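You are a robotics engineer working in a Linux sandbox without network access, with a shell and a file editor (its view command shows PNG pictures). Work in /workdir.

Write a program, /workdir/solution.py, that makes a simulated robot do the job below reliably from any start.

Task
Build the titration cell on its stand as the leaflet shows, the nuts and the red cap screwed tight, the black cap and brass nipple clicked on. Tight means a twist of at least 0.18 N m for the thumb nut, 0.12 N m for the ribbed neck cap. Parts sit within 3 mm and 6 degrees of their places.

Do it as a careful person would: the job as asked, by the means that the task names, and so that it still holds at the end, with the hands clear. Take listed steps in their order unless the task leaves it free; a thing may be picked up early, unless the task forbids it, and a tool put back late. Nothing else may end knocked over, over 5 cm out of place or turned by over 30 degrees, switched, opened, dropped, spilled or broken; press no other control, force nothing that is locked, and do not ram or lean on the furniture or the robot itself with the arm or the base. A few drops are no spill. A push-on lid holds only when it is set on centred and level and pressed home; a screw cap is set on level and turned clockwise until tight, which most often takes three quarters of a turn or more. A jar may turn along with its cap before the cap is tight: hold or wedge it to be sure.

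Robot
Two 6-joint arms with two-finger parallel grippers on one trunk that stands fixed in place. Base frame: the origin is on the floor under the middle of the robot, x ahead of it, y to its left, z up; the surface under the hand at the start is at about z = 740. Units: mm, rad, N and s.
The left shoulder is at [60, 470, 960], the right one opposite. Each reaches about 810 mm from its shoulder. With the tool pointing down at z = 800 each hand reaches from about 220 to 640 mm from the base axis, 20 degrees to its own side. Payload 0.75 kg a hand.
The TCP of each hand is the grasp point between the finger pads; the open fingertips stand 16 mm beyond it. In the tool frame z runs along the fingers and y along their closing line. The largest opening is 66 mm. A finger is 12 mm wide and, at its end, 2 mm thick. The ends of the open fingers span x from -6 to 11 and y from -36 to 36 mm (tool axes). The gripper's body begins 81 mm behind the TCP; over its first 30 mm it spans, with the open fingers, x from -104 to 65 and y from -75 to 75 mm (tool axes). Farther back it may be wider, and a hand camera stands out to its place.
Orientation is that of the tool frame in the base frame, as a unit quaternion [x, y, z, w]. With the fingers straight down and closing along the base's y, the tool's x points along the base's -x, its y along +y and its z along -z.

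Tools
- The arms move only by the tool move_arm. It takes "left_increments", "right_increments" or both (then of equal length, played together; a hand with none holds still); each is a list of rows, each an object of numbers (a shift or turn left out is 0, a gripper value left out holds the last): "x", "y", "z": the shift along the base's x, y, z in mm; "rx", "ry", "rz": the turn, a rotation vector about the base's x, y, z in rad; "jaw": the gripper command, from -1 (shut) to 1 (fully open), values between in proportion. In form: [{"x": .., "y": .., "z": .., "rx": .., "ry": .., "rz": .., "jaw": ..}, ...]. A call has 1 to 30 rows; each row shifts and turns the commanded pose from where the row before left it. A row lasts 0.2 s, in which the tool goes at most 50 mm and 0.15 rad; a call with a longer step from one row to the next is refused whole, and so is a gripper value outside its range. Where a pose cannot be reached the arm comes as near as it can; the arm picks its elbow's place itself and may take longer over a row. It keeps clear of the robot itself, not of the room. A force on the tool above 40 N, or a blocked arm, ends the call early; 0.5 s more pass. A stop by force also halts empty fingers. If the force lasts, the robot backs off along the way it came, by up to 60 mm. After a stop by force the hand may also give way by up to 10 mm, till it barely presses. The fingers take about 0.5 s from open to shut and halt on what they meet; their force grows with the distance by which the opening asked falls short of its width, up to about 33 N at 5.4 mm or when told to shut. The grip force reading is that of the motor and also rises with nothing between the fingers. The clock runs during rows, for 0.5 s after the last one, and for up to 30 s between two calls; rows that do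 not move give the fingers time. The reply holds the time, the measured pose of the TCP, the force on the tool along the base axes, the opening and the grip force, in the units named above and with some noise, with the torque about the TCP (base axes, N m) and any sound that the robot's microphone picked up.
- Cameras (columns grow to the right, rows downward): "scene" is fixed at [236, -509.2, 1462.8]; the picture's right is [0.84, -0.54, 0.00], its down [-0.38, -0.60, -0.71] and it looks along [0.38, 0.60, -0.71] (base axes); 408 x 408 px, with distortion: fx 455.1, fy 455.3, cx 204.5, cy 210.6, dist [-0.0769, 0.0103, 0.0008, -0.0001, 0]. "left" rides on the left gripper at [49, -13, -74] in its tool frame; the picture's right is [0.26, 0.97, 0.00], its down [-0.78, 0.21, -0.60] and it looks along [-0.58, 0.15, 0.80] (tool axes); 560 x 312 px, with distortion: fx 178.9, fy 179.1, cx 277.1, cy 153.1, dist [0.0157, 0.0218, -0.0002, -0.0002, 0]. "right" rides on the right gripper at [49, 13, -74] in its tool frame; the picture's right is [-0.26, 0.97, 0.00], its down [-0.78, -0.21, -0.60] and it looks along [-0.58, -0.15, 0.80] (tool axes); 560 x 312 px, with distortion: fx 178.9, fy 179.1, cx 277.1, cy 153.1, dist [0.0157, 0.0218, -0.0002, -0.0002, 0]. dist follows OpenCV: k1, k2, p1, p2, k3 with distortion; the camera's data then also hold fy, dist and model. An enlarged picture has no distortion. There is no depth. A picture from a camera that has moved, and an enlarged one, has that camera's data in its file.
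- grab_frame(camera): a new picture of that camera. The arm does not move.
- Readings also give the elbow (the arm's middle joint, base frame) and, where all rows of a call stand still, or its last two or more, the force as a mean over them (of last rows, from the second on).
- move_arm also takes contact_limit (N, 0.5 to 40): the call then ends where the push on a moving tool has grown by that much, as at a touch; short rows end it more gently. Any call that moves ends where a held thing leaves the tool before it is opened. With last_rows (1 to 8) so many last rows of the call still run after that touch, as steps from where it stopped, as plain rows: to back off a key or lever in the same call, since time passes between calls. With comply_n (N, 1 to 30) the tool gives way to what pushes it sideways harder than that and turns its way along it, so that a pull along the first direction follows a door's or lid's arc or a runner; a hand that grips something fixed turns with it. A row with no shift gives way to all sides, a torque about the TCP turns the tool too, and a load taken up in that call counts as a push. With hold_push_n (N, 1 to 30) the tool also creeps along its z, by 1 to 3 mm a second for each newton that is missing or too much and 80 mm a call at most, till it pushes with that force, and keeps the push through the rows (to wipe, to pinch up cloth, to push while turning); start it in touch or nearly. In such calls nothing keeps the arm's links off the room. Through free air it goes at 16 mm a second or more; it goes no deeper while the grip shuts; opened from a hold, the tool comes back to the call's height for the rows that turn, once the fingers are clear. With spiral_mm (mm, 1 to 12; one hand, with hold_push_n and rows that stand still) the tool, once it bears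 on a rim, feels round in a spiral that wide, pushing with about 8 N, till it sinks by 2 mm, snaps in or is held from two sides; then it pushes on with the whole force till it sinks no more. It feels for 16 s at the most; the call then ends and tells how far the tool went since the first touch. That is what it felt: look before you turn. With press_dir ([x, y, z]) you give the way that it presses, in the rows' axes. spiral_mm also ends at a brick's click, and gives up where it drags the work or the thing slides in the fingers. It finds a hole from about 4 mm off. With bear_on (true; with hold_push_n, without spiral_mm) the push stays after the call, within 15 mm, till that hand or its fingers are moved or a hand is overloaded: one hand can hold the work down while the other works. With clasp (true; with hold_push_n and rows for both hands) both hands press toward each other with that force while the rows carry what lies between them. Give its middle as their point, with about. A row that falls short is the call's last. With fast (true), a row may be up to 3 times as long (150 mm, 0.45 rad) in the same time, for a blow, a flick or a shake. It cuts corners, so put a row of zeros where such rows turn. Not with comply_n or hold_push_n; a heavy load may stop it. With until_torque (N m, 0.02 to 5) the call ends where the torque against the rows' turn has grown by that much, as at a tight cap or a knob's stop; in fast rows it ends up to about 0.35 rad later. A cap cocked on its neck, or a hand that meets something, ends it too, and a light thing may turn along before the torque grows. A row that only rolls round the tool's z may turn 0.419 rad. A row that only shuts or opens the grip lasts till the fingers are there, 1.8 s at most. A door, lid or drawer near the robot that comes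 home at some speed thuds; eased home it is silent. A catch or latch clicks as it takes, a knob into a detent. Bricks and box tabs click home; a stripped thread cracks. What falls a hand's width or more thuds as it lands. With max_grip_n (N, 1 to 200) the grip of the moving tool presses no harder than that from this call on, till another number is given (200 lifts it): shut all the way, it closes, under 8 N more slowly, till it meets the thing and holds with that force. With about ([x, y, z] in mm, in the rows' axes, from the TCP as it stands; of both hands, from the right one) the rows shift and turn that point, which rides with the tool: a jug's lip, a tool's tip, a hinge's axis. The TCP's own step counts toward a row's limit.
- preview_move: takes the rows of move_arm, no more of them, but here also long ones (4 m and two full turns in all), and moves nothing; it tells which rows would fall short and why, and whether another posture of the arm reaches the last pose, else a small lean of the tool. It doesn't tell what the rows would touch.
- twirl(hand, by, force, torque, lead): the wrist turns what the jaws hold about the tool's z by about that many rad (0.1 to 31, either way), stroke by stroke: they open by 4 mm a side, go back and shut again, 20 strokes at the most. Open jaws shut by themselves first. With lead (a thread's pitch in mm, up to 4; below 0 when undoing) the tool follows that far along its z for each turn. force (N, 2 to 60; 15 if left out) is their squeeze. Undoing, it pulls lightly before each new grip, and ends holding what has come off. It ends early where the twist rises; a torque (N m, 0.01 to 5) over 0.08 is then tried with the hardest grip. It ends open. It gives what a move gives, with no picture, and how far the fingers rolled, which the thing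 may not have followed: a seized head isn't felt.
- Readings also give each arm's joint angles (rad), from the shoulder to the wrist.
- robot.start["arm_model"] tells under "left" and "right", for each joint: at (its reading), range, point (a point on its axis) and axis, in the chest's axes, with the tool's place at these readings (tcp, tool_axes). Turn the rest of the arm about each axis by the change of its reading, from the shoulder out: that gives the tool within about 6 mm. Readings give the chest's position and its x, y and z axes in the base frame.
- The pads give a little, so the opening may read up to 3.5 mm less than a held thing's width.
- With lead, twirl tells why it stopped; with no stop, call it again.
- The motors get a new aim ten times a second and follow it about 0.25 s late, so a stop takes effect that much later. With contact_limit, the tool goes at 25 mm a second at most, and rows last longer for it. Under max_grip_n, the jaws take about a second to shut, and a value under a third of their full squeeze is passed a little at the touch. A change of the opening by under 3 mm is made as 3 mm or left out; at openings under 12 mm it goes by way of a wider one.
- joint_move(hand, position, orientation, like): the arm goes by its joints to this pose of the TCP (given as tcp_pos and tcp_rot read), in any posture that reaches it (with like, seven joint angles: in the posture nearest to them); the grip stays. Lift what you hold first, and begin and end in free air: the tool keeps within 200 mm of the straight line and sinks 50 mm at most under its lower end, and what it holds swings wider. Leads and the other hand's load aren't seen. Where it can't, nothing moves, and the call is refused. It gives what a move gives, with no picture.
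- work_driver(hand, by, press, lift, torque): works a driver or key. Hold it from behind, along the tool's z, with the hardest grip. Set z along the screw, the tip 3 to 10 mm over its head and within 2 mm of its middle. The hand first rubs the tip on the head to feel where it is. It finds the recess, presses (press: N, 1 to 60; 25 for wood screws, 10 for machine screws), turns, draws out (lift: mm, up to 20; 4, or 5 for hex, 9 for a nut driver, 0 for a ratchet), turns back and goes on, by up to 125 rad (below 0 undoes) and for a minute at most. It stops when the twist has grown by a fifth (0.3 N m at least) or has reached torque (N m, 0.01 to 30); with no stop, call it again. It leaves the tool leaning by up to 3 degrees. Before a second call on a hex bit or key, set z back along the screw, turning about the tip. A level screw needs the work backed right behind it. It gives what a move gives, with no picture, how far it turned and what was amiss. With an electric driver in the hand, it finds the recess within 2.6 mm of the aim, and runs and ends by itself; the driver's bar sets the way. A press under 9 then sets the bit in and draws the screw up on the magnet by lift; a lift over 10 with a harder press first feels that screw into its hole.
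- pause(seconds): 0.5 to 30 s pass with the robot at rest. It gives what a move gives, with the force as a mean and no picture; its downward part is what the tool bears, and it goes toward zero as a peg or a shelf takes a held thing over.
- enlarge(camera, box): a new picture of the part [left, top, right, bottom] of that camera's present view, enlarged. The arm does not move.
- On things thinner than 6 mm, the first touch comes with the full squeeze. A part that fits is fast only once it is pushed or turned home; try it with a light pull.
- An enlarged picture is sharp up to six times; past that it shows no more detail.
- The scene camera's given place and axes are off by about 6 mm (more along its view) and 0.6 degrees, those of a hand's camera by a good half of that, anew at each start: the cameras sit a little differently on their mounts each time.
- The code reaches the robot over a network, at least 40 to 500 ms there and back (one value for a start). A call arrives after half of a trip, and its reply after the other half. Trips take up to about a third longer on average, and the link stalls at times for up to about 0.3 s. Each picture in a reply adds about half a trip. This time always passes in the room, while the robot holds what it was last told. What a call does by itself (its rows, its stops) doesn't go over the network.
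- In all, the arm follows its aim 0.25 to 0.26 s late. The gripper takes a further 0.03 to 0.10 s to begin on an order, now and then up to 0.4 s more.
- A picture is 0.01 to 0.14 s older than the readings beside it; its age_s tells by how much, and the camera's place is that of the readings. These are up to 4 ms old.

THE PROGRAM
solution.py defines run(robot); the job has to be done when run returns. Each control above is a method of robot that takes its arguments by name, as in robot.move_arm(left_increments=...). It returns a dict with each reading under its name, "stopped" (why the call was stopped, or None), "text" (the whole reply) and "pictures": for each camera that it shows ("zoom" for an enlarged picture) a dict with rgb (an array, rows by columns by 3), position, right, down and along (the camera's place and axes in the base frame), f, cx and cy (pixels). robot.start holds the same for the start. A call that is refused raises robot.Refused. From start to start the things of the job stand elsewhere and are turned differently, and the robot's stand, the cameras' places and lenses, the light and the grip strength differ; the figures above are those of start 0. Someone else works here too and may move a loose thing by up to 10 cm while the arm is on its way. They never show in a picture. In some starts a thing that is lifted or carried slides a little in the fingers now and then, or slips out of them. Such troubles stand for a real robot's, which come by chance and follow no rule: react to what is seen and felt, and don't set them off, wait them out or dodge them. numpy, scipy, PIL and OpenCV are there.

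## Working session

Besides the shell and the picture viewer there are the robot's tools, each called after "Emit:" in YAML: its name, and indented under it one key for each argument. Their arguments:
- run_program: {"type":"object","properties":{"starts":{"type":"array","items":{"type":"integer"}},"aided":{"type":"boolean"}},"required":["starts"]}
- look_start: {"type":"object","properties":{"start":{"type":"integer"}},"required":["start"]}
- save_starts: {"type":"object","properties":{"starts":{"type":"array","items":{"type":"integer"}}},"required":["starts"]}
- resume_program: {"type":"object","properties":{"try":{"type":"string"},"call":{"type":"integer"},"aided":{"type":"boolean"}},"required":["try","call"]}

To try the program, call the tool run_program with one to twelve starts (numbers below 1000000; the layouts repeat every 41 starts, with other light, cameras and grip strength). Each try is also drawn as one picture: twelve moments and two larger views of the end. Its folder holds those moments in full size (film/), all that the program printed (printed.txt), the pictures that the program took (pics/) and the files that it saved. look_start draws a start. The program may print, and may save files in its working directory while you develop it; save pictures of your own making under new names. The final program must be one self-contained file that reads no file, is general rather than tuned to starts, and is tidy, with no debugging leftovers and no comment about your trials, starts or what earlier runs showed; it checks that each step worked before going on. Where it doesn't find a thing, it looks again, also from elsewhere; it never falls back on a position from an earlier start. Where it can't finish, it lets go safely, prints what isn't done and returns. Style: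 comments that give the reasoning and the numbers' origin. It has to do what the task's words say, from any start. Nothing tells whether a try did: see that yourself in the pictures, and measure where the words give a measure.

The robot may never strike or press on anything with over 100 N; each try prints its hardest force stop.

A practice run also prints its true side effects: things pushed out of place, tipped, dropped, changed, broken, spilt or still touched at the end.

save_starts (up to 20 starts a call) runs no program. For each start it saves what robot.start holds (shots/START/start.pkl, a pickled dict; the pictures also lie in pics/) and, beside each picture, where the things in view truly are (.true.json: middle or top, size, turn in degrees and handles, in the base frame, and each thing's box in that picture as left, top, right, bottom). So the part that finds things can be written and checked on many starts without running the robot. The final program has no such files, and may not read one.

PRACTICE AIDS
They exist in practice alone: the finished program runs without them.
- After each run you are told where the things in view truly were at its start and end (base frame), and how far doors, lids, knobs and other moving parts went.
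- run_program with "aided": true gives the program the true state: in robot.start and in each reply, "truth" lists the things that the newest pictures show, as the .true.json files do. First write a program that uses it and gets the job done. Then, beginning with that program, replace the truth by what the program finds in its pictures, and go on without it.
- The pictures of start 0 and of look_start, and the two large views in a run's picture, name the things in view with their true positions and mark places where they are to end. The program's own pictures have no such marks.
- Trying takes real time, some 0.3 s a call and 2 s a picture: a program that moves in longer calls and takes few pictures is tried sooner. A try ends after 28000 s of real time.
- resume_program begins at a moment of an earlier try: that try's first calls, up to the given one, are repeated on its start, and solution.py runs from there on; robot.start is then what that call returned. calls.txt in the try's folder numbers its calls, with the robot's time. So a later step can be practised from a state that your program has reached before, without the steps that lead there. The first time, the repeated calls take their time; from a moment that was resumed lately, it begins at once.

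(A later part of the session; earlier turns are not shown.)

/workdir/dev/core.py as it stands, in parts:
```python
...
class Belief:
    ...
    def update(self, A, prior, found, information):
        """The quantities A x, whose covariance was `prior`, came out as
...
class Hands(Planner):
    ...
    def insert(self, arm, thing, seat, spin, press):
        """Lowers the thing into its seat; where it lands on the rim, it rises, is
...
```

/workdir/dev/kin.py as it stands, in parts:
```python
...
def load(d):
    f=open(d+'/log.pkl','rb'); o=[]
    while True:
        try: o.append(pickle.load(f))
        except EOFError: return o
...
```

Emit:
run_program:
  starts: [227,2024,98,1004,3015,3017,3018,3021]

```text
start 227: the program ran to its end; ended at 454 s after 293 calls; force stops 0; side effects: none; picture: runs/123_start227/film.png
truly, at the start (base frame, mm): cell stand middle [449.0, 61.0, 813.0], turned -95.0 degrees; cell cup middle [640.0, 166.0, 777.0], turned -98.0 degrees; cell gasket middle [417.0, 233.0, 745.0], turned -58.0 degrees; cell head middle [439.0, 380.0, 754.0], turned -108.0 degrees; spacer middle [499.0, -70.0, 784.0], turned -76.0 degrees; spacer middle [512.0, -123.0, 784.0], turned -76.0 degrees; small stir bar middle [525.0, -177.0, 756.0], turned -76.0 degrees; joint sleeve middle [446.0, -83.0, 754.0], turned -76.0 degrees; joint sleeve middle [459.0, -136.0, 754.0], turned -76.0 degrees; joint sleeve middle [472.0, -190.0, 754.0], turned -76.0 degrees; septum plug middle [485.0, -243.0, 751.0], turned -76.0 degrees; generator electrode middle [638.0, -58.0, 806.0], turned -74.0 degrees; indicator electrode middle [665.0, -155.0, 810.0], turned -74.0 degrees; gas inlet middle [624.0, -10.0, 807.0], turned -74.0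 degrees; bead tube middle [651.0, -107.0, 848.0], turned -74.0 degrees; vent stopper middle [538.0, -230.0, 754.0], turned -76.0 degrees
truly, at the end (base frame, mm): cell stand middle [413.0, 92.0, 813.0], turned -108.0 degrees; cell cup middle [413.0, 91.0, 817.0], turned -93.0 degrees; cell gasket middle [412.0, 90.0, 854.0], turned -72.0 degrees; cell head middle [439.0, 380.0, 754.0], turned -108.0 degrees; spacer middle [431.0, 143.0, 820.0], turned -106.0 degrees; spacer middle [395.0, 40.0, 820.0], turned -81.0 degrees; small stir bar middle [413.0, 87.0, 788.0], turned 163.0 degrees; joint sleeve middle [446.0, -83.0, 754.0], turned -76.0 degrees; joint sleeve middle [459.0, -137.0, 754.0], turned -76.0 degrees; joint sleeve middle [472.0, -190.0, 754.0], turned -76.0 degrees; septum plug middle [485.0, -243.0, 751.0], turned -76.0 degrees; generator electrode middle [638.0, -58.0, 806.0], turned -74.0 degrees; indicator electrode middle [665.0, -155.0, 810.0], turned -74.0 degrees; gas inlet middle [624.0, -10.0, 807.0], turned -74.0 degrees; bead tube middle [651.0, -107.0, 848.0], turned -74.0 degrees; vent stopper middle [538.0, -230.0, 754.0], turned -76.0 degrees
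stopped after gasket

start 2024: the program ran to its end; ended at 518 s after 300 calls; force stops 0; side effects: none; picture: runs/123_start2024/film.png
truly, at the start (base frame, mm): cell stand middle [441.0, 78.0, 813.0], turned -87.0 degrees; cell cup middle [631.0, 237.0, 777.0], turned -86.0 degrees; cell gasket middle [389.0, 232.0, 745.0], turned -93.0 degrees; cell head middle [396.0, 368.0, 754.0], turned -98.0 degrees; spacer middle [383.0, -81.0, 784.0], turned -70.0 degrees; spacer middle [402.0, -133.0, 784.0], turned -70.0 degrees; small stir bar middle [421.0, -184.0, 756.0], turned -70.0 degrees; joint sleeve middle [331.0, -101.0, 754.0], turned -70.0 degrees; joint sleeve middle [351.0, -152.0, 754.0], turned -70.0 degrees; joint sleeve middle [370.0, -204.0, 754.0], turned -70.0 degrees; septum plug middle [389.0, -255.0, 751.0], turned -70.0 degrees; generator electrode middle [610.0, -72.0, 806.0], turned -70.0 degrees; indicator electrode middle [645.0, -165.0, 810.0], turned -70.0 degrees; gas inlet middle [593.0, -25.0, 807.0], turned -70.0 degrees; bead tube middle [627.0, -119.0, 848.0], turned -70.0 degrees; vent stopper middle [441.0, -236.0, 754.0], turned -70.0 degrees
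truly, at the end (base frame, mm): cell stand middle [397.0, 97.0, 813.0], turned -93.0 degrees; cell cup middle [397.0, 97.0, 817.0], turned -173.0 degrees; cell gasket middle [398.0, 95.0, 854.0], turned -106.0 degrees; cell head middle [396.0, 368.0, 754.0], turned -98.0 degrees; spacer middle [401.0, 152.0, 820.0], turned -53.0 degrees; spacer middle [395.0, 42.0, 820.0], turned -98.0 degrees; small stir bar middle [397.0, 98.0, 788.0], turned -8.0 degrees; joint sleeve middle [332.0, -101.0, 754.0], turned -69.0 degrees; joint sleeve middle [351.0, -152.0, 754.0], turned -69.0 degrees; joint sleeve middle [370.0, -204.0, 754.0], turned -69.0 degrees; septum plug middle [390.0, -255.0, 751.0], turned -69.0 degrees; generator electrode middle [610.0, -72.0, 806.0], turned -70.0 degrees; indicator electrode middle [645.0, -165.0, 810.0], turned -70.0 degrees; gas inlet middle [593.0, -25.0, 807.0], turned -70.0 degrees; bead tube middle [627.0, -119.0, 848.0], turned -70.0 degrees; vent stopper middle [441.0, -236.0, 754.0], turned -69.0 degrees
stopped after gasket

start 98: the program ran to its end; ended at 515 s after 304 calls; force stops 0; side effects: none; picture: runs/123_start98/film.png
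truly, at the start (base frame, mm): cell stand middle [492.0, 90.0, 813.0], turned -107.0 degrees; cell cup middle [641.0, 249.0, 777.0], turned -97.0 degrees; cell gasket middle [445.0, 234.0, 745.0], turned -92.0 degrees; cell head middle [442.0, 372.0, 754.0], turned -120.0 degrees; spacer middle [543.0, -54.0, 784.0], turned -89.0 degrees; spacer middle [544.0, -109.0, 784.0], turned -89.0 degrees; small stir bar middle [545.0, -164.0, 756.0], turned -89.0 degrees; joint sleeve middle [488.0, -56.0, 754.0], turned -89.0 degrees; joint sleeve middle [489.0, -111.0, 754.0], turned -89.0 degrees; joint sleeve middle [490.0, -166.0, 754.0], turned -89.0 degrees; septum plug middle [492.0, -221.0, 751.0], turned -89.0 degrees; generator electrode middle [665.0, -141.0, 806.0], turned -99.0 degrees; indicator electrode middle [649.0, -240.0, 810.0], turned -99.0 degrees; gas inlet middle [672.0, -92.0, 807.0], turned -99.0 degrees; bead tube middle [657.0, -190.0, 848.0], turned -99.0 degrees; vent stopper middle [547.0, -219.0, 754.0], turned -89.0 degrees
truly, at the end (base frame, mm): cell stand middle [370.0, 67.0, 813.0], turned -105.0 degrees; cell cup middle [369.0, 66.0, 817.0], turned -129.0 degrees; cell gasket middle [369.0, 66.0, 854.0], turned -111.0 degrees; cell head middle [442.0, 372.0, 754.0], turned -120.0 degrees; spacer middle [384.0, 120.0, 820.0], turned -39.0 degrees; spacer middle [355.0, 14.0, 820.0], turned -68.0 degrees; small stir bar middle [369.0, 66.0, 788.0], turned 164.0 degrees; joint sleeve middle [488.0, -56.0, 754.0], turned -88.0 degrees; joint sleeve middle [490.0, -111.0, 754.0], turned -88.0 degrees; joint sleeve middle [491.0, -166.0, 754.0], turned -88.0 degrees; septum plug middle [493.0, -221.0, 751.0], turned -88.0 degrees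; generator electrode middle [665.0, -141.0, 806.0], turned -99.0 degrees; indicator electrode middle [649.0, -240.0, 810.0], turned -99.0 degrees; gas inlet middle [672.0, -92.0, 807.0], turned -99.0 degrees; bead tube middle [657.0, -190.0, 848.0], turned -99.0 degrees; vent stopper middle [547.0, -220.0, 754.0], turned -88.0 degrees
stopped after gasket

start 1004: the program ran to its end; ended at 605 s after 380 calls; force stops 0; side effects: none; picture: runs/123_start1004/film.png
truly, at the start (base frame, mm): cell stand middle [463.0, 87.0, 813.0], turned -66.0 degrees; cell cup middle [619.0, 177.0, 777.0], turned -116.0 degrees; cell gasket middle [426.0, 238.0, 745.0], turned -90.0 degrees; cell head middle [431.0, 405.0, 754.0], turned -102.0 degrees; spacer middle [546.0, -122.0, 784.0], turned -116.0 degrees; spacer middle [522.0, -171.0, 784.0], turned -116.0 degrees; small stir bar middle [498.0, -220.0, 756.0], turned -116.0 degrees; joint sleeve middle [497.0, -97.0, 754.0], turned -116.0 degrees; joint sleeve middle [473.0, -147.0, 754.0], turned -116.0 degrees; joint sleeve middle [448.0, -196.0, 754.0], turned -116.0 degrees; septum plug middle [424.0, -245.0, 751.0], turned -116.0 degrees; generator electrode middle [659.0, -161.0, 806.0], turned -98.0 degrees; indicator electrode middle [644.0, -260.0, 810.0], turned -98.0 degrees; gas inlet middle [666.0, -111.0, 807.0], turned -98.0 degrees; bead tube middle [652.0, -210.0, 848.0], turned -98.0 degrees; vent stopper middle [473.0, -270.0, 754.0], turned -116.0 degrees
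truly, at the end (base frame, mm): cell stand middle [375.0, -6.0, 813.0], turned -59.0 degrees; cell cup middle [375.0, -6.0, 817.0], turned -148.0 degrees; cell gasket middle [376.0, -6.0, 854.0], turned -143.0 degrees; cell head middle [431.0, 405.0, 754.0], turned -102.0 degrees; spacer middle [346.0, 41.0, 820.0], turned -91.0 degrees; spacer middle [403.0, -53.0, 820.0], turned -99.0 degrees; small stir bar middle [375.0, -7.0, 788.0], turned 26.0 degrees; joint sleeve middle [497.0, -98.0, 754.0], turned -116.0 degrees; joint sleeve middle [472.0, -147.0, 754.0], turned -116.0 degrees; joint sleeve middle [448.0, -196.0, 754.0], turned -116.0 degrees; septum plug middle [424.0, -245.0, 751.0], turned -116.0 degrees; generator electrode middle [659.0, -161.0, 806.0], turned -98.0 degrees; indicator electrode middle [644.0, -260.0, 810.0], turned -98.0 degrees; gas inlet middle [666.0, -111.0, 807.0], turned -98.0 degrees; bead tube middle [652.0, -210.0, 848.0], turned -98.0 degrees; vent stopper middle [473.0, -270.0, 754.0], turned -116.0 degrees
stopped after gasket

start 3015: the program ran to its end; ended at 613 s after 346 calls; force stops 0; side effects: none; picture: runs/123_start3015/film.png
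truly, at the start (base frame, mm): cell stand middle [449.0, 61.0, 813.0], turned -95.0 degrees; cell cup middle [640.0, 166.0, 777.0], turned -98.0 degrees; cell gasket middle [417.0, 233.0, 745.0], turned -58.0 degrees; cell head middle [439.0, 380.0, 754.0], turned -108.0 degrees; spacer middle [499.0, -70.0, 784.0], turned -76.0 degrees; spacer middle [512.0, -123.0, 784.0], turned -76.0 degrees; small stir bar middle [525.0, -177.0, 756.0], turned -76.0 degrees; joint sleeve middle [446.0, -83.0, 754.0], turned -76.0 degrees; joint sleeve middle [459.0, -136.0, 754.0], turned -76.0 degrees; joint sleeve middle [472.0, -190.0, 754.0], turned -76.0 degrees; septum plug middle [485.0, -243.0, 751.0], turned -76.0 degrees; generator electrode middle [638.0, -58.0, 806.0], turned -74.0 degrees; indicator electrode middle [665.0, -155.0, 810.0], turned -74.0 degrees; gas inlet middle [624.0, -10.0, 807.0], turned -74.0 degrees; bead tube middle [651.0, -107.0, 848.0], turned -74.0 degrees; vent stopper middle [538.0, -230.0, 754.0], turned -76.0 degrees
truly, at the end (base frame, mm): cell stand middle [414.0, 91.0, 813.0], turned -107.0 degrees; cell cup middle [413.0, 90.0, 817.0], turned -94.0 degrees; cell gasket middle [414.0, 90.0, 854.0], turned -75.0 degrees; cell head middle [439.0, 380.0, 754.0], turned -108.0 degrees; spacer middle [431.0, 143.0, 820.0], turned -106.0 degrees; spacer middle [397.0, 39.0, 820.0], turned -81.0 degrees; small stir bar middle [414.0, 91.0, 788.0], turned 160.0 degrees; joint sleeve middle [444.0, -84.0, 754.0], turned -76.0 degrees; joint sleeve middle [457.0, -137.0, 754.0], turned -76.0 degrees; joint sleeve middle [470.0, -190.0, 754.0], turned -76.0 degrees; septum plug middle [483.0, -244.0, 751.0], turned -76.0 degrees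; generator electrode middle [638.0, -58.0, 806.0], turned -74.0 degrees; indicator electrode middle [665.0, -155.0, 810.0], turned -74.0 degrees; gas inlet middle [624.0, -10.0, 807.0], turned -74.0 degrees; bead tube middle [651.0, -107.0, 848.0], turned -74.0 degrees; vent stopper middle [537.0, -231.0, 754.0], turned -76.0 degrees
stopped after gasket

start 3017: the program ran to its end; ended at 508 s after 309 calls; force stops 0; side effects: none; picture: runs/123_start3017/film.png
truly, at the start (base frame, mm): cell stand middle [513.0, 61.0, 813.0], turned -107.0 degrees; cell cup middle [633.0, 229.0, 777.0], turned -65.0 degrees; cell gasket middle [429.0, 252.0, 745.0], turned -96.0 degrees; cell head middle [453.0, 398.0, 754.0], turned -93.0 degrees; spacer middle [496.0, -119.0, 784.0], turned -113.0 degrees; spacer middle [475.0, -169.0, 784.0], turned -113.0 degrees; small stir bar middle [453.0, -220.0, 756.0], turned -113.0 degrees; joint sleeve middle [445.0, -97.0, 754.0], turned -113.0 degrees; joint sleeve middle [424.0, -148.0, 754.0], turned -113.0 degrees; joint sleeve middle [403.0, -199.0, 754.0], turned -113.0 degrees; septum plug middle [381.0, -249.0, 751.0], turned -113.0 degrees; generator electrode middle [629.0, -139.0, 806.0], turned -111.0 degrees; indicator electrode middle [592.0, -232.0, 810.0], turned -111.0 degrees; gas inlet middle [647.0, -93.0, 807.0], turned -111.0 degrees; bead tube middle [610.0, -186.0, 848.0], turned -111.0 degrees; vent stopper middle [432.0, -271.0, 754.0], turned -113.0 degrees
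truly, at the end (base frame, mm): cell stand middle [414.0, 92.0, 813.0], turned -110.0 degrees; cell cup middle [414.0, 91.0, 817.0], turned -50.0 degrees; cell gasket middle [414.0, 91.0, 854.0], turned -107.0 degrees; cell head middle [453.0, 398.0, 754.0], turned -93.0 degrees; spacer middle [432.0, 143.0, 820.0], turned -140.0 degrees; spacer middle [396.0, 40.0, 820.0], turned -133.0 degrees; small stir bar middle [413.0, 91.0, 788.0], turned -19.0 degrees; joint sleeve middle [445.0, -98.0, 754.0], turned -113.0 degrees; joint sleeve middle [423.0, -148.0, 754.0], turned -113.0 degrees; joint sleeve middle [402.0, -199.0, 754.0], turned -113.0 degrees; septum plug middle [380.0, -249.0, 751.0], turned -113.0 degrees; generator electrode middle [629.0, -139.0, 806.0], turned -111.0 degrees; indicator electrode middle [592.0, -232.0, 810.0], turned -111.0 degrees; gas inlet middle [647.0, -93.0, 807.0], turned -111.0 degrees; bead tube middle [610.0, -186.0, 848.0], turned -111.0 degrees; vent stopper middle [431.0, -271.0, 754.0], turned -113.0 degrees
stopped after gasket

start 3018: the program ran to its end; ended at 600 s after 337 calls; force stops 0; side effects: none; picture: runs/123_start3018/film.png
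truly, at the start (base frame, mm): cell stand middle [470.0, 53.0, 813.0], turned -97.0 degrees; cell cup middle [654.0, 246.0, 777.0], turned -102.0 degrees; cell gasket middle [432.0, 248.0, 745.0], turned -79.0 degrees; cell head middle [478.0, 388.0, 754.0], turned -74.0 degrees; spacer middle [524.0, -105.0, 784.0], turned -91.0 degrees; spacer middle [523.0, -160.0, 784.0], turned -91.0 degrees; small stir bar middle [522.0, -215.0, 756.0], turned -91.0 degrees; joint sleeve middle [469.0, -103.0, 754.0], turned -91.0 degrees; joint sleeve middle [468.0, -158.0, 754.0], turned -91.0 degrees; joint sleeve middle [467.0, -213.0, 754.0], turned -91.0 degrees; septum plug middle [466.0, -268.0, 751.0], turned -91.0 degrees; generator electrode middle [650.0, -8.0, 806.0], turned -97.0 degrees; indicator electrode middle [638.0, -107.0, 810.0], turned -97.0 degrees; gas inlet middle [656.0, 42.0, 807.0], turned -97.0 degrees; bead tube middle [644.0, -58.0, 848.0], turned -97.0 degrees; vent stopper middle [521.0, -270.0, 754.0], turned -91.0 degrees
truly, at the end (base frame, mm): cell stand middle [375.0, 33.0, 813.0], turned -98.0 degrees; cell cup middle [376.0, 33.0, 817.0], turned -86.0 degrees; cell gasket middle [375.0, 33.0, 854.0], turned -103.0 degrees; cell head middle [478.0, 388.0, 754.0], turned -74.0 degrees; spacer middle [383.0, 88.0, 820.0], turned -42.0 degrees; spacer middle [368.0, -21.0, 820.0], turned -70.0 degrees; small stir bar middle [377.0, 32.0, 788.0], turned 173.0 degrees; joint sleeve middle [469.0, -103.0, 754.0], turned -91.0 degrees; joint sleeve middle [467.0, -158.0, 754.0], turned -91.0 degrees; joint sleeve middle [466.0, -213.0, 754.0], turned -91.0 degrees; septum plug middle [465.0, -268.0, 751.0], turned -91.0 degrees;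 generator electrode middle [650.0, -8.0, 806.0], turned -97.0 degrees; indicator electrode middle [638.0, -107.0, 810.0], turned -97.0 degrees; gas inlet middle [656.0, 42.0, 807.0], turned -97.0 degrees; bead tube middle [644.0, -58.0, 848.0], turned -97.0 degrees; vent stopper middle [519.0, -270.0, 754.0], turned -91.0 degrees
stopped after gasket

start 3021: the program ran to its end; ended at 523 s after 336 calls; force stops 0; side effects: none; picture: runs/123_start3021/film.png
truly, at the start (base frame, mm): cell stand middle [497.0, 84.0, 813.0], turned -108.0 degrees; cell cup middle [604.0, 238.0, 777.0], turned -94.0 degrees; cell gasket middle [392.0, 235.0, 745.0], turned -94.0 degrees; cell head middle [484.0, 396.0, 754.0], turned -73.0 degrees; spacer middle [469.0, -107.0, 784.0], turned -128.0 degrees; spacer middle [435.0, -151.0, 784.0], turned -128.0 degrees; small stir bar middle [402.0, -194.0, 756.0], turned -128.0 degrees; joint sleeve middle [425.0, -74.0, 754.0], turned -128.0 degrees; joint sleeve middle [392.0, -117.0, 754.0], turned -128.0 degrees; joint sleeve middle [358.0, -161.0, 754.0], turned -128.0 degrees; septum plug middle [325.0, -204.0, 751.0], turned -128.0 degrees; generator electrode middle [573.0, -104.0, 806.0], turned -89.0 degrees; indicator electrode middle [575.0, -204.0, 810.0], turned -89.0 degrees; gas inlet middle [572.0, -54.0, 807.0], turned -89.0 degrees; bead tube middle [574.0, -154.0, 848.0], turned -89.0 degrees; vent stopper middle [368.0, -238.0, 754.0], turned -128.0 degrees
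truly, at the end (base frame, mm): cell stand middle [409.0, 90.0, 813.0], turned -106.0 degrees; cell cup middle [410.0, 90.0, 817.0], turned -74.0 degrees; cell gasket middle [409.0, 90.0, 854.0], turned -56.0 degrees; cell head middle [484.0, 396.0, 754.0], turned -73.0 degrees; spacer middle [425.0, 142.0, 820.0], turned -84.0 degrees; spacer middle [393.0, 37.0, 820.0], turned -137.0 degrees; small stir bar middle [410.0, 91.0, 788.0], turned 164.0 degrees; joint sleeve middle [426.0, -74.0, 754.0], turned -128.0 degrees; joint sleeve middle [392.0, -117.0, 754.0], turned -128.0 degrees; joint sleeve middle [358.0, -161.0, 754.0], turned -128.0 degrees; septum plug middle [325.0, -204.0, 751.0], turned -128.0 degrees; generator electrode middle [573.0, -104.0, 806.0], turned -89.0 degrees; indicator electrode middle [575.0, -204.0, 810.0], turned -89.0 degrees; gas inlet middle [572.0, -54.0, 807.0], turned -89.0 degrees; bead tube middle [574.0, -154.0, 848.0], turned -89.0 degrees; vent stopper middle [368.0, -238.0, 754.0], turned -128.0 degrees
stopped after gasket
```

```bash
cd /workdir; for d in runs/123*; do echo == $d; grep -E "HOLD0|AIM|SEATED (bar|gasket)|AGAIN|LOST" $d/log.txt | cut -c1-120; done; for r in 118 119 120 122 123; do for d in runs/${r}_*; do awk '/SAVED stand/{s=1} /SAVED stir_bar/{s=0} s&&/sink 10.0/{k++} END{printf "%d ",k}' $d/log.txt; done; echo; done
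```

```text
== runs/123_start1004
92 LOST stand the left arm was stopped on its way
265 HOLD0 [-0.3  0.3 -0.5]
270 AIM [-0.5  0.3 44. ]
272 AIM2 [-0.5  0.3 44.4] hold [-0.3  0.3 -0.2]
278 SEATED bar True [0.6 0.2 0. ] 1.66
321 SEATED gasket [ 0.1 -0.9  2.3] 3.52
321 AGAIN gasket
321 SEATED gasket [ 0.1 -0.9  2.3] 3.52
376 SEATED gasket [-0.3  0.6  0.6] 0.04
380 SEATED bar True [ 0.5 -0.1  0. ] 8.04
== runs/123_start2024
245 HOLD0 [-1.4 -0.   0.3]
250 AIM [ 0.5  0.2 43. ]
252 AIM2 [ 1.  -0.  42.5] hold [-1.4  0.   0.4]
256 AIM [-0.5  0.1 43.3]
258 AIM2 [-0.7 -0.3 42.2] hold [-1.5  0.1  0.5]
264 SEATED bar True [-0.9  0.4  0. ] -0.22
297 SEATED gasket [ 0.6 -0.3  0.4] 0.15
300 SEATED bar True [-0.7  0.3  0. ] -2.04
== runs/123_start227
243 HOLD0 [-0.6  0.3 -0.6]
248 AIM [-0.3 -0.1 43.6]
250 AIM2 [-0.5 -0.1 43.3] hold [-0.7  0.3 -0.8]
256 SEATED bar True [ 3.7  1.3 -0. ] -2.30
290 SEATED gasket [ 0.1 -0.9  0.4] 0.02
293 SEATED bar True [4.1 1.9 0. ] -1.71
== runs/123_start3015
282 HOLD0 [-0.8  0.2  0.1]
287 AIM [-0.6  0.1 42.5]
289 AIM2 [-1.2 -0.3 42.4] hold [-0.9  0.3  0. ]
293 AIM [ 0.4  0.8 44. ]
295 AIM2 [-0.7  0.3 42.3] hold [-0.9  0.3  0.2]
301 SEATED bar True [-0.9  0.7  0. ] -1.20
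343 SEATED gasket [ 0.4 -0.7  0.5] 0.06
346 SEATED bar True [-1.   0.9  0. ] 1.88
== runs/123_start3017
259 HOLD0 [-1.1 -0.  -0.1]
264 AIM [ 0.  -0.3 44.1]
266 AIM2 [ 0.5 -0.6 43.8] hold [-1.1  0.  -0.1]
272 SEATED bar True [ 0.1 -0.2  0. ] -0.28
305 SEATED gasket [0.1 0.  0.5] 0.08
309 SEATED bar True [ 0.1 -0.2  0. ] -0.10
== runs/123_start3018
185 LOST cup it slipped out of the left hand
278 HOLD0 [-0.5  0.1  0.5]
283 AIM [ 0.5  0.1 43.7]
285 AIM2 [ 0.1  0.4 43. ] hold [-0.7  0.2  0.9]
291 SEATED bar True [1.9 1.3 0. ] -1.40
334 SEATED gasket [-0.3 -0.3  0.6] 0.10
337 SEATED bar True [1.5 1.4 0. ] 1.30
== runs/123_start3021
250 HOLD0 [ 0.   0.3 -0. ]
255 AIM [ 0.1 -0.7 42.9]
257 AIM2 [-0.  -0.7 42.9] hold [-0.1  0.3 -0.2]
263 SEATED bar True [-0.4 -0.1  0. ] -1.53
303 SEATED gasket [0.3 0.4 2.2] 3.09
303 AGAIN gasket
303 SEATED gasket [0.3 0.4 2.2] 3.09
333 SEATED gasket [-0.1  0.2  0.5] 0.11
336 SEATED bar True [-0.8  0.   0. ] -0.84
== runs/123_start98
257 HOLD0 [-0.3 -0.1 -0.3]
262 AIM [ 0.7  0.4 43.8]
264 AIM2 [ 0.4 -0.1 42.5] hold [-0.5 -0.1  0.2]
270 SEATED bar True [0.4 0.2 0. ] 0.74
301 SEATED gasket [-0.6 -0.7  0.3] 0.05
304 SEATED bar True [ 0.6 -0.1  0. ] -0.39
5 5 6 5 5 5 5 5 
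5 5 5 5 5 5 
5 5 5 5 5 7 
5 5 5 5 5 5 5 5 
5 6 5 6 5 5 5 6 
```

```bash
cd /workdir; cat dev/dropstat2.py; echo; cat dev/bardrop2.py; ls -d runs/07[45]* runs/09[569]* | tr '\n' ' '; cat > /tmp/sk.py <<'E'
import re,glob,sys,numpy as np,os
sys.path.insert(0,'dev')
from kin import load,Rot
rows=[]
for f in sorted(glob.glob('runs/*/log.pkl')):
    run=f.split('/')[1]
    if int(run[:3])<40: continue
    try: C=load('runs/'+run)
    except Exception: continue
    if 'truth' not in C[0][3]: continue
    prev=None; T={}
    for n,name,k,r,_ in C:
        tr={t['name']:t for t in r.get('truth',[])}; T.update(tr)
        b=tr.get('small stir bar'); cup=T.get('cell cup')
        if b and cup and np.hypot(*(np.array(b['centre'])-cup['centre'])[:2])<20:
            if b['centre'][2]>805: prev=b
            elif prev and b['centre'][2]<792:
                a=np.radians(prev['yaw']+90); M=np.array([[np.cos(a),np.sin(a)],[-np.sin(a),np.cos(a)]])
                d=M@(np.array(b['centre'])-prev['centre'])[:2]
                rows.append((run,prev['centre'][2],prev['tilt'],(prev['yaw']-cup['yaw'])%180,prev['yaw']%180,*(M@(np.array(prev['centre'])-cup['centre'])[:2]).round(1),*d.round(1),(b['yaw']-prev['yaw']+90)%180-90)); prev=None
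for r in sorted(rows,key=lambda r:r[3]%90): print(*r,'*'*int(abs(r[7])))
E
python3 /tmp/sk.py
```

```text
import glob,numpy as np,sys
rows=[]
for k,f in enumerate(sorted(x for a in sys.argv[1:] for x in glob.glob('/workdir/runs/%s_*/drops.txt'%a))):
    rows+=[(l.split()[0],k,*map(float,l.split()[1:])) for l in open(f)]
N=np.array([r[0] for r in rows]); A=np.array([r[1:] for r in rows])
k,pitch,ok,gap,al,ac,rot,tilt,n,cx,cy,cz=A[:,:12].T
bad=(ok==0)|(np.hypot(al,ac)>3.5)|(abs(rot)>6)
def table(name,v,edges):
    print(name,' | '.join('%g..%g: %d/%d (+%d)'%(a,b,bad[m].sum(),m.sum(),(bad&m&(al>0)).sum()) for a,b in zip(edges,edges[1:]) for m in [(v>=a)&(v<b)] if m.any()))
print(' | '.join('%s %d/%d'%(x,bad[N==x].sum(),(N==x).sum()) for x in sorted(set(N))))
table('run',k,range(40)); table('pitch',pitch,[-9,-.3,-.15,-.05,.05,.15,.3,9]); table('cx',cx,[-9,0,1,2,3,4,5,6,7,19])
table('cy',cy,[-9,-1.5,-.8,-.3,.3,.8,1.5,9]); table('cz',cz,[0,11,12,12.5,13,13.5,14,15,19]); table('gap',gap,[0,6.9,7.05,7.15,7.25,7.35,7.5,9])
for x in sorted(set(N)):
    m=(N==x)&~bad; print(x,'good: along mean %.2f sd %.2f across mean %.2f sd %.2f rot sd %.2f'%(al[m].mean(),al[m].std(),ac[m].mean(),ac[m].std(),rot[m].std()))

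from go import *
import core
Fit.run=__import__('harness')._run      # no overlays
def cycles(robot,variants,count):
    g=Rig(Log(robot)); g.flaws=[]; g.save=lambda n:None
    g.survey(); bar=g.named['stir bar']; kind=bar.kind
    g.persist(bar,None,lambda: g.put_down(bar) or True)
    out=open('drops.txt','w'); rng=np.random.default_rng(int(abs(bar.p[0])*1000))
    bodies=[t.body() for t in g.things if t is not bar]
    grid=np.array([[x,y,TABLE+5] for x in range(320,520,15) for y in range(-300,400,15)])
    free=np.array([min(b.clearance(p[None],90) for b in bodies) for p in grid])
    eff=np.array([np.maximum(g.effort(p+12*EZ,0),g.effort(p+90*EZ,0)) for p in grid])
    k=(free-6*eff.min(1)).argmax(); place=grid[k]; side=g.arms[eff[k].argmin()]
    g.log('place',place,free[k],eff[k]); R=rz(bearing(place-side.shoulder))@ry(np.pi/2)
    todo=itertools.cycle(variants); seats=on_bench(kind,place,R,True)+on_bench(kind,place,rz(np.pi)@R,True)
    def home():
        g.TILTS=Job.TILTS; kind.grips=[kind.grip]; g.shift(bar,g.fetch(bar,seats)); return True
    g.persist(bar,None,home)
    for i in range(count):
        def cycle():
            v=next(todo); d=v.get('off',0)*rng.choice([-1,1])
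            g.TILTS=np.array([0.]); kind.grips=[Grip((8+d,17+d),8.9)]
            way=g.plan(bar,seats)
            if not way.arm or way.ease<-8: home(); return False
            arm,seat=way.arm,way.seat
            arm.send([{}],max_grip_n=v.get('grip',200))
            g.grasp(arm,bar,way.grip,way.hand); Rg=arm.pose()[1]; c=Rg.T@(bar.point(0,0,12.5)-arm.pose()[0])
            bar.grip=way.grip; bar.hand_to(arm,[.1,.1,.1,.001,.001,.001])
            held,Rb=bar.p+bar.R@[0,0,12.5],swing(bar.R[:,2],unit(bar.R[:,2]*[1,0,1]))@bar.R; held[1]=0
            bar.p,bar.R=inverse(squared(kind,inverse((held-Rb@[0,0,12.5],Rb))))
            g.rise(arm,28)
            spin=g.setting(bar,seat)[1]
            goal=g.hand_for(bar,seat,spin,v.get('h',36))
            mid=goal[0]+goal[1]@(bar.p+bar.R@[0,0,12.5]); W=turn(goal[1][:,0]*v.get('roll',0)*DEG)@turn(goal[1][:,1]*v.get('pitch',0)*DEG); goal=(mid+W@(goal[0]-mid),W@goal[1])
            g.go(arm,arm.solve(*raised(goal,20))); g.sink(arm,goal,(10,4,0),9)
            if v.get('light'): arm.send([{'jaw':-1.},{},{}],max_grip_n=v['light'])
            if v.get('wait'): arm.send([{}]*v['wait'])
            gap=arm.gap; p0=bar.point(0,0,12.5); R0=bar.pose()[1]; ax=unit(R0[:,2]*[1,1,0]); tx=arm.pose()[1][:,0]
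            pitch=np.arcsin(R0[2,2]*np.sign(ax@tx))/DEG; ax=ax*np.sign(ax@tx); tilt=lean(-arm.pose()[1])/DEG
            arm.held,arm.shut=0.,False
            arm.send([{'jaw':float(2*v.get('open',12.9)/66-1)},{}],**({'max_grip_n':200} if v.get('light') or v.get('grip') else {}))
            Rl=rz(bearing(R0[:,2]))@ry(np.pi/2); q=np.r_[p0[:2],TABLE+4.45]
            bar.put(None,q-Rl[:,2]*12.5,Rl,[3,3,0.3,0.02,0.02,0.1])
            if arm.gap<28: arm.jaw(30)
            view=arm.camera.shoot(q[None],45)
            guesses=[(None,q+d*ax-(rz(a)@Rl)[:,2]*12.5,rz(a)@Rl) for d in (0,-4,4,-8,8,-12,12,-18,18,-25,25) for a in (0,.25,-.25)]
            ok=g.try_out(view,bar,guesses,[3,3,0.3,0.02,0.02,0.15])
            d=bar.point(0,0,12.5)-q
            print(v['name'],round(pitch,2),int(bool(ok)),gap,round(d@ax,1),round(d@np.cross(EZ,ax),1),round(np.arcsin(bar.pose()[1][:,2]@np.cross(EZ,ax))/DEG,1),round(tilt),g.robot.n,*c.round(1),file=out,flush=True)
            if not ok: raise Hitch('lost')
            return True
        try: g.persist(bar,None,cycle)
        except Trouble as e: print(e); break
runs/074_start205 runs/074_start206 runs/074_start207 runs/074_start208 runs/075_start205 runs/075_start207 runs/075_start208 runs/095_start288 runs/095_start289 runs/095_start290 runs/095_start291 runs/095_start292 runs/095_start293 runs/096_start294 runs/096_start295 runs/096_start296 runs/096_start297 runs/096_start298 runs/096_start299 runs/099_start300 runs/099_start301 runs/099_start302 runs/099_start303 runs/099_start304 runs/099_start305 runs/099_start306 118_start93 824.0 90 1.0 170.0 1.2 -0.8 -0.2 1.0 -1.0 
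118_start135 862.0 71 4.0 159.0 -2.1 -2.9 18.1 5.9 -31.0 ******************
118_start98 930.0 81 97.0 158.0 144.7 93.0 -157.1 -107.7 -31.0 *************************************************************************************************************************************************************
118_start98 876.0 89 103.0 157.0 150.6 144.3 -154.7 -145.0 -33.0 **********************************************************************************************************************************************************
119_start94 825.0 90 111.0 158.0 -0.9 -0.4 0.0 0.0 0.0 
118_start98 821.0 90 112.0 163.0 -3.2 0.1 0.0 0.0 -1.0 
120_start94 823.0 90 113.0 167.0 -2.2 0.5 1.0 0.2 -3.0 *
122_start3018 821.0 92 113.0 168.0 -1.2 0.8 0.0 0.0 1.0 
118_start2024 866.0 101 27.0 86.0 -149.9 -164.9 148.8 179.8 4.0 ****************************************************************************************************************************************************
122_start98 822.0 92 119.0 169.0 -2.9 -0.6 0.0 0.0 -4.0 
122_start1004 821.0 91 36.0 30.0 -2.2 0.1 0.0 0.0 0.0 
120_start1004 823.0 90 37.0 27.0 -2.7 1.4 -0.9 0.5 -1.0 
122_start3017 823.0 89 37.0 160.0 -0.9 -0.3 0.0 0.0 -1.0 
118_start248 823.0 90 128.0 10.0 -0.8 1.2 0.0 0.0 0.0 
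118_start135 823.0 90 40.0 163.0 -1.6 -1.5 0.0 0.0 -1.0 
119_start248 823.0 91 132.0 12.0 1.0 -0.2 1.0 -0.2 -1.0 *
120_start248 823.0 90 137.0 9.0 0.0 0.0 0.0 0.0 -2.0 
118_start178 877.0 92 54.0 152.0 70.1 183.4 -71.9 -182.1 14.0 ***********************************************************************
119_start2024 822.0 90 146.0 177.0 1.0 0.1 -0.1 1.0 -3.0 
122_start3021 825.0 89 56.0 159.0 0.9 0.4 0.9 0.4 -2.0 
120_start2024 823.0 90 148.0 177.0 0.0 0.0 -0.1 1.0 -8.0 
122_start2024 823.0 90 148.0 175.0 1.0 0.1 0.9 1.1 -8.0 
119_start93 823.0 90 68.0 170.0 2.0 0.3 -1.0 -0.2 -1.0 *
118_start178 824.0 90 69.0 152.0 -0.5 0.9 -0.4 -1.4 0.0 
119_start227 824.0 90 69.0 162.0 -1.0 -0.3 1.3 -0.6 1.0 *
118_start2024 821.0 90 161.0 176.0 -0.1 1.0 0.0 0.0 -7.0 
120_start227 823.0 90 73.0 161.0 -0.3 0.9 10.5 -2.7 4.0 **********
120_start93 823.0 90 73.0 171.0 1.3 -1.8 -1.0 -0.2 -1.0 *
122_start227 820.0 90 74.0 163.0 -1.0 -0.3 0.0 0.0 0.0 
122_start3013 823.0 90 164.0 23.0 -1.8 0.8 0.0 0.0 0.0 
118_start227 823.0 90 75.0 161.0 0.9 0.3 3.2 0.0 2.0 ***
118_start1004 822.0 90 167.0 34.0 -2.8 -0.5 0.8 -0.6 0.0 
118_start178 952.0 70 77.0 12.0 71.1 12.5 -79.5 -17.9 23.0 *******************************************************************************
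118_start93 940.0 114 78.0 113.0 212.7 240.0 -219.6 -222.9 -1.0 ***************************************************************************************************************************************************************************************************************************
118_start93 878.0 89 81.0 165.0 -349.0 -72.8 344.1 64.2 -36.0 ********************************************************************************************************************************************************************************************************************************************************************************************************************************************************
118_start178 940.0 78 83.0 2.0 85.2 33.0 -95.3 -35.7 8.0 ***********************************************************************************************
119_start1004 822.0 90 174.0 32.0 -1.7 1.1 0.5 0.8 -2.0 
118_start178 943.0 74 87.0 7.0 88.1 20.4 -98.6 -23.2 6.0 **************************************************************************************************
```

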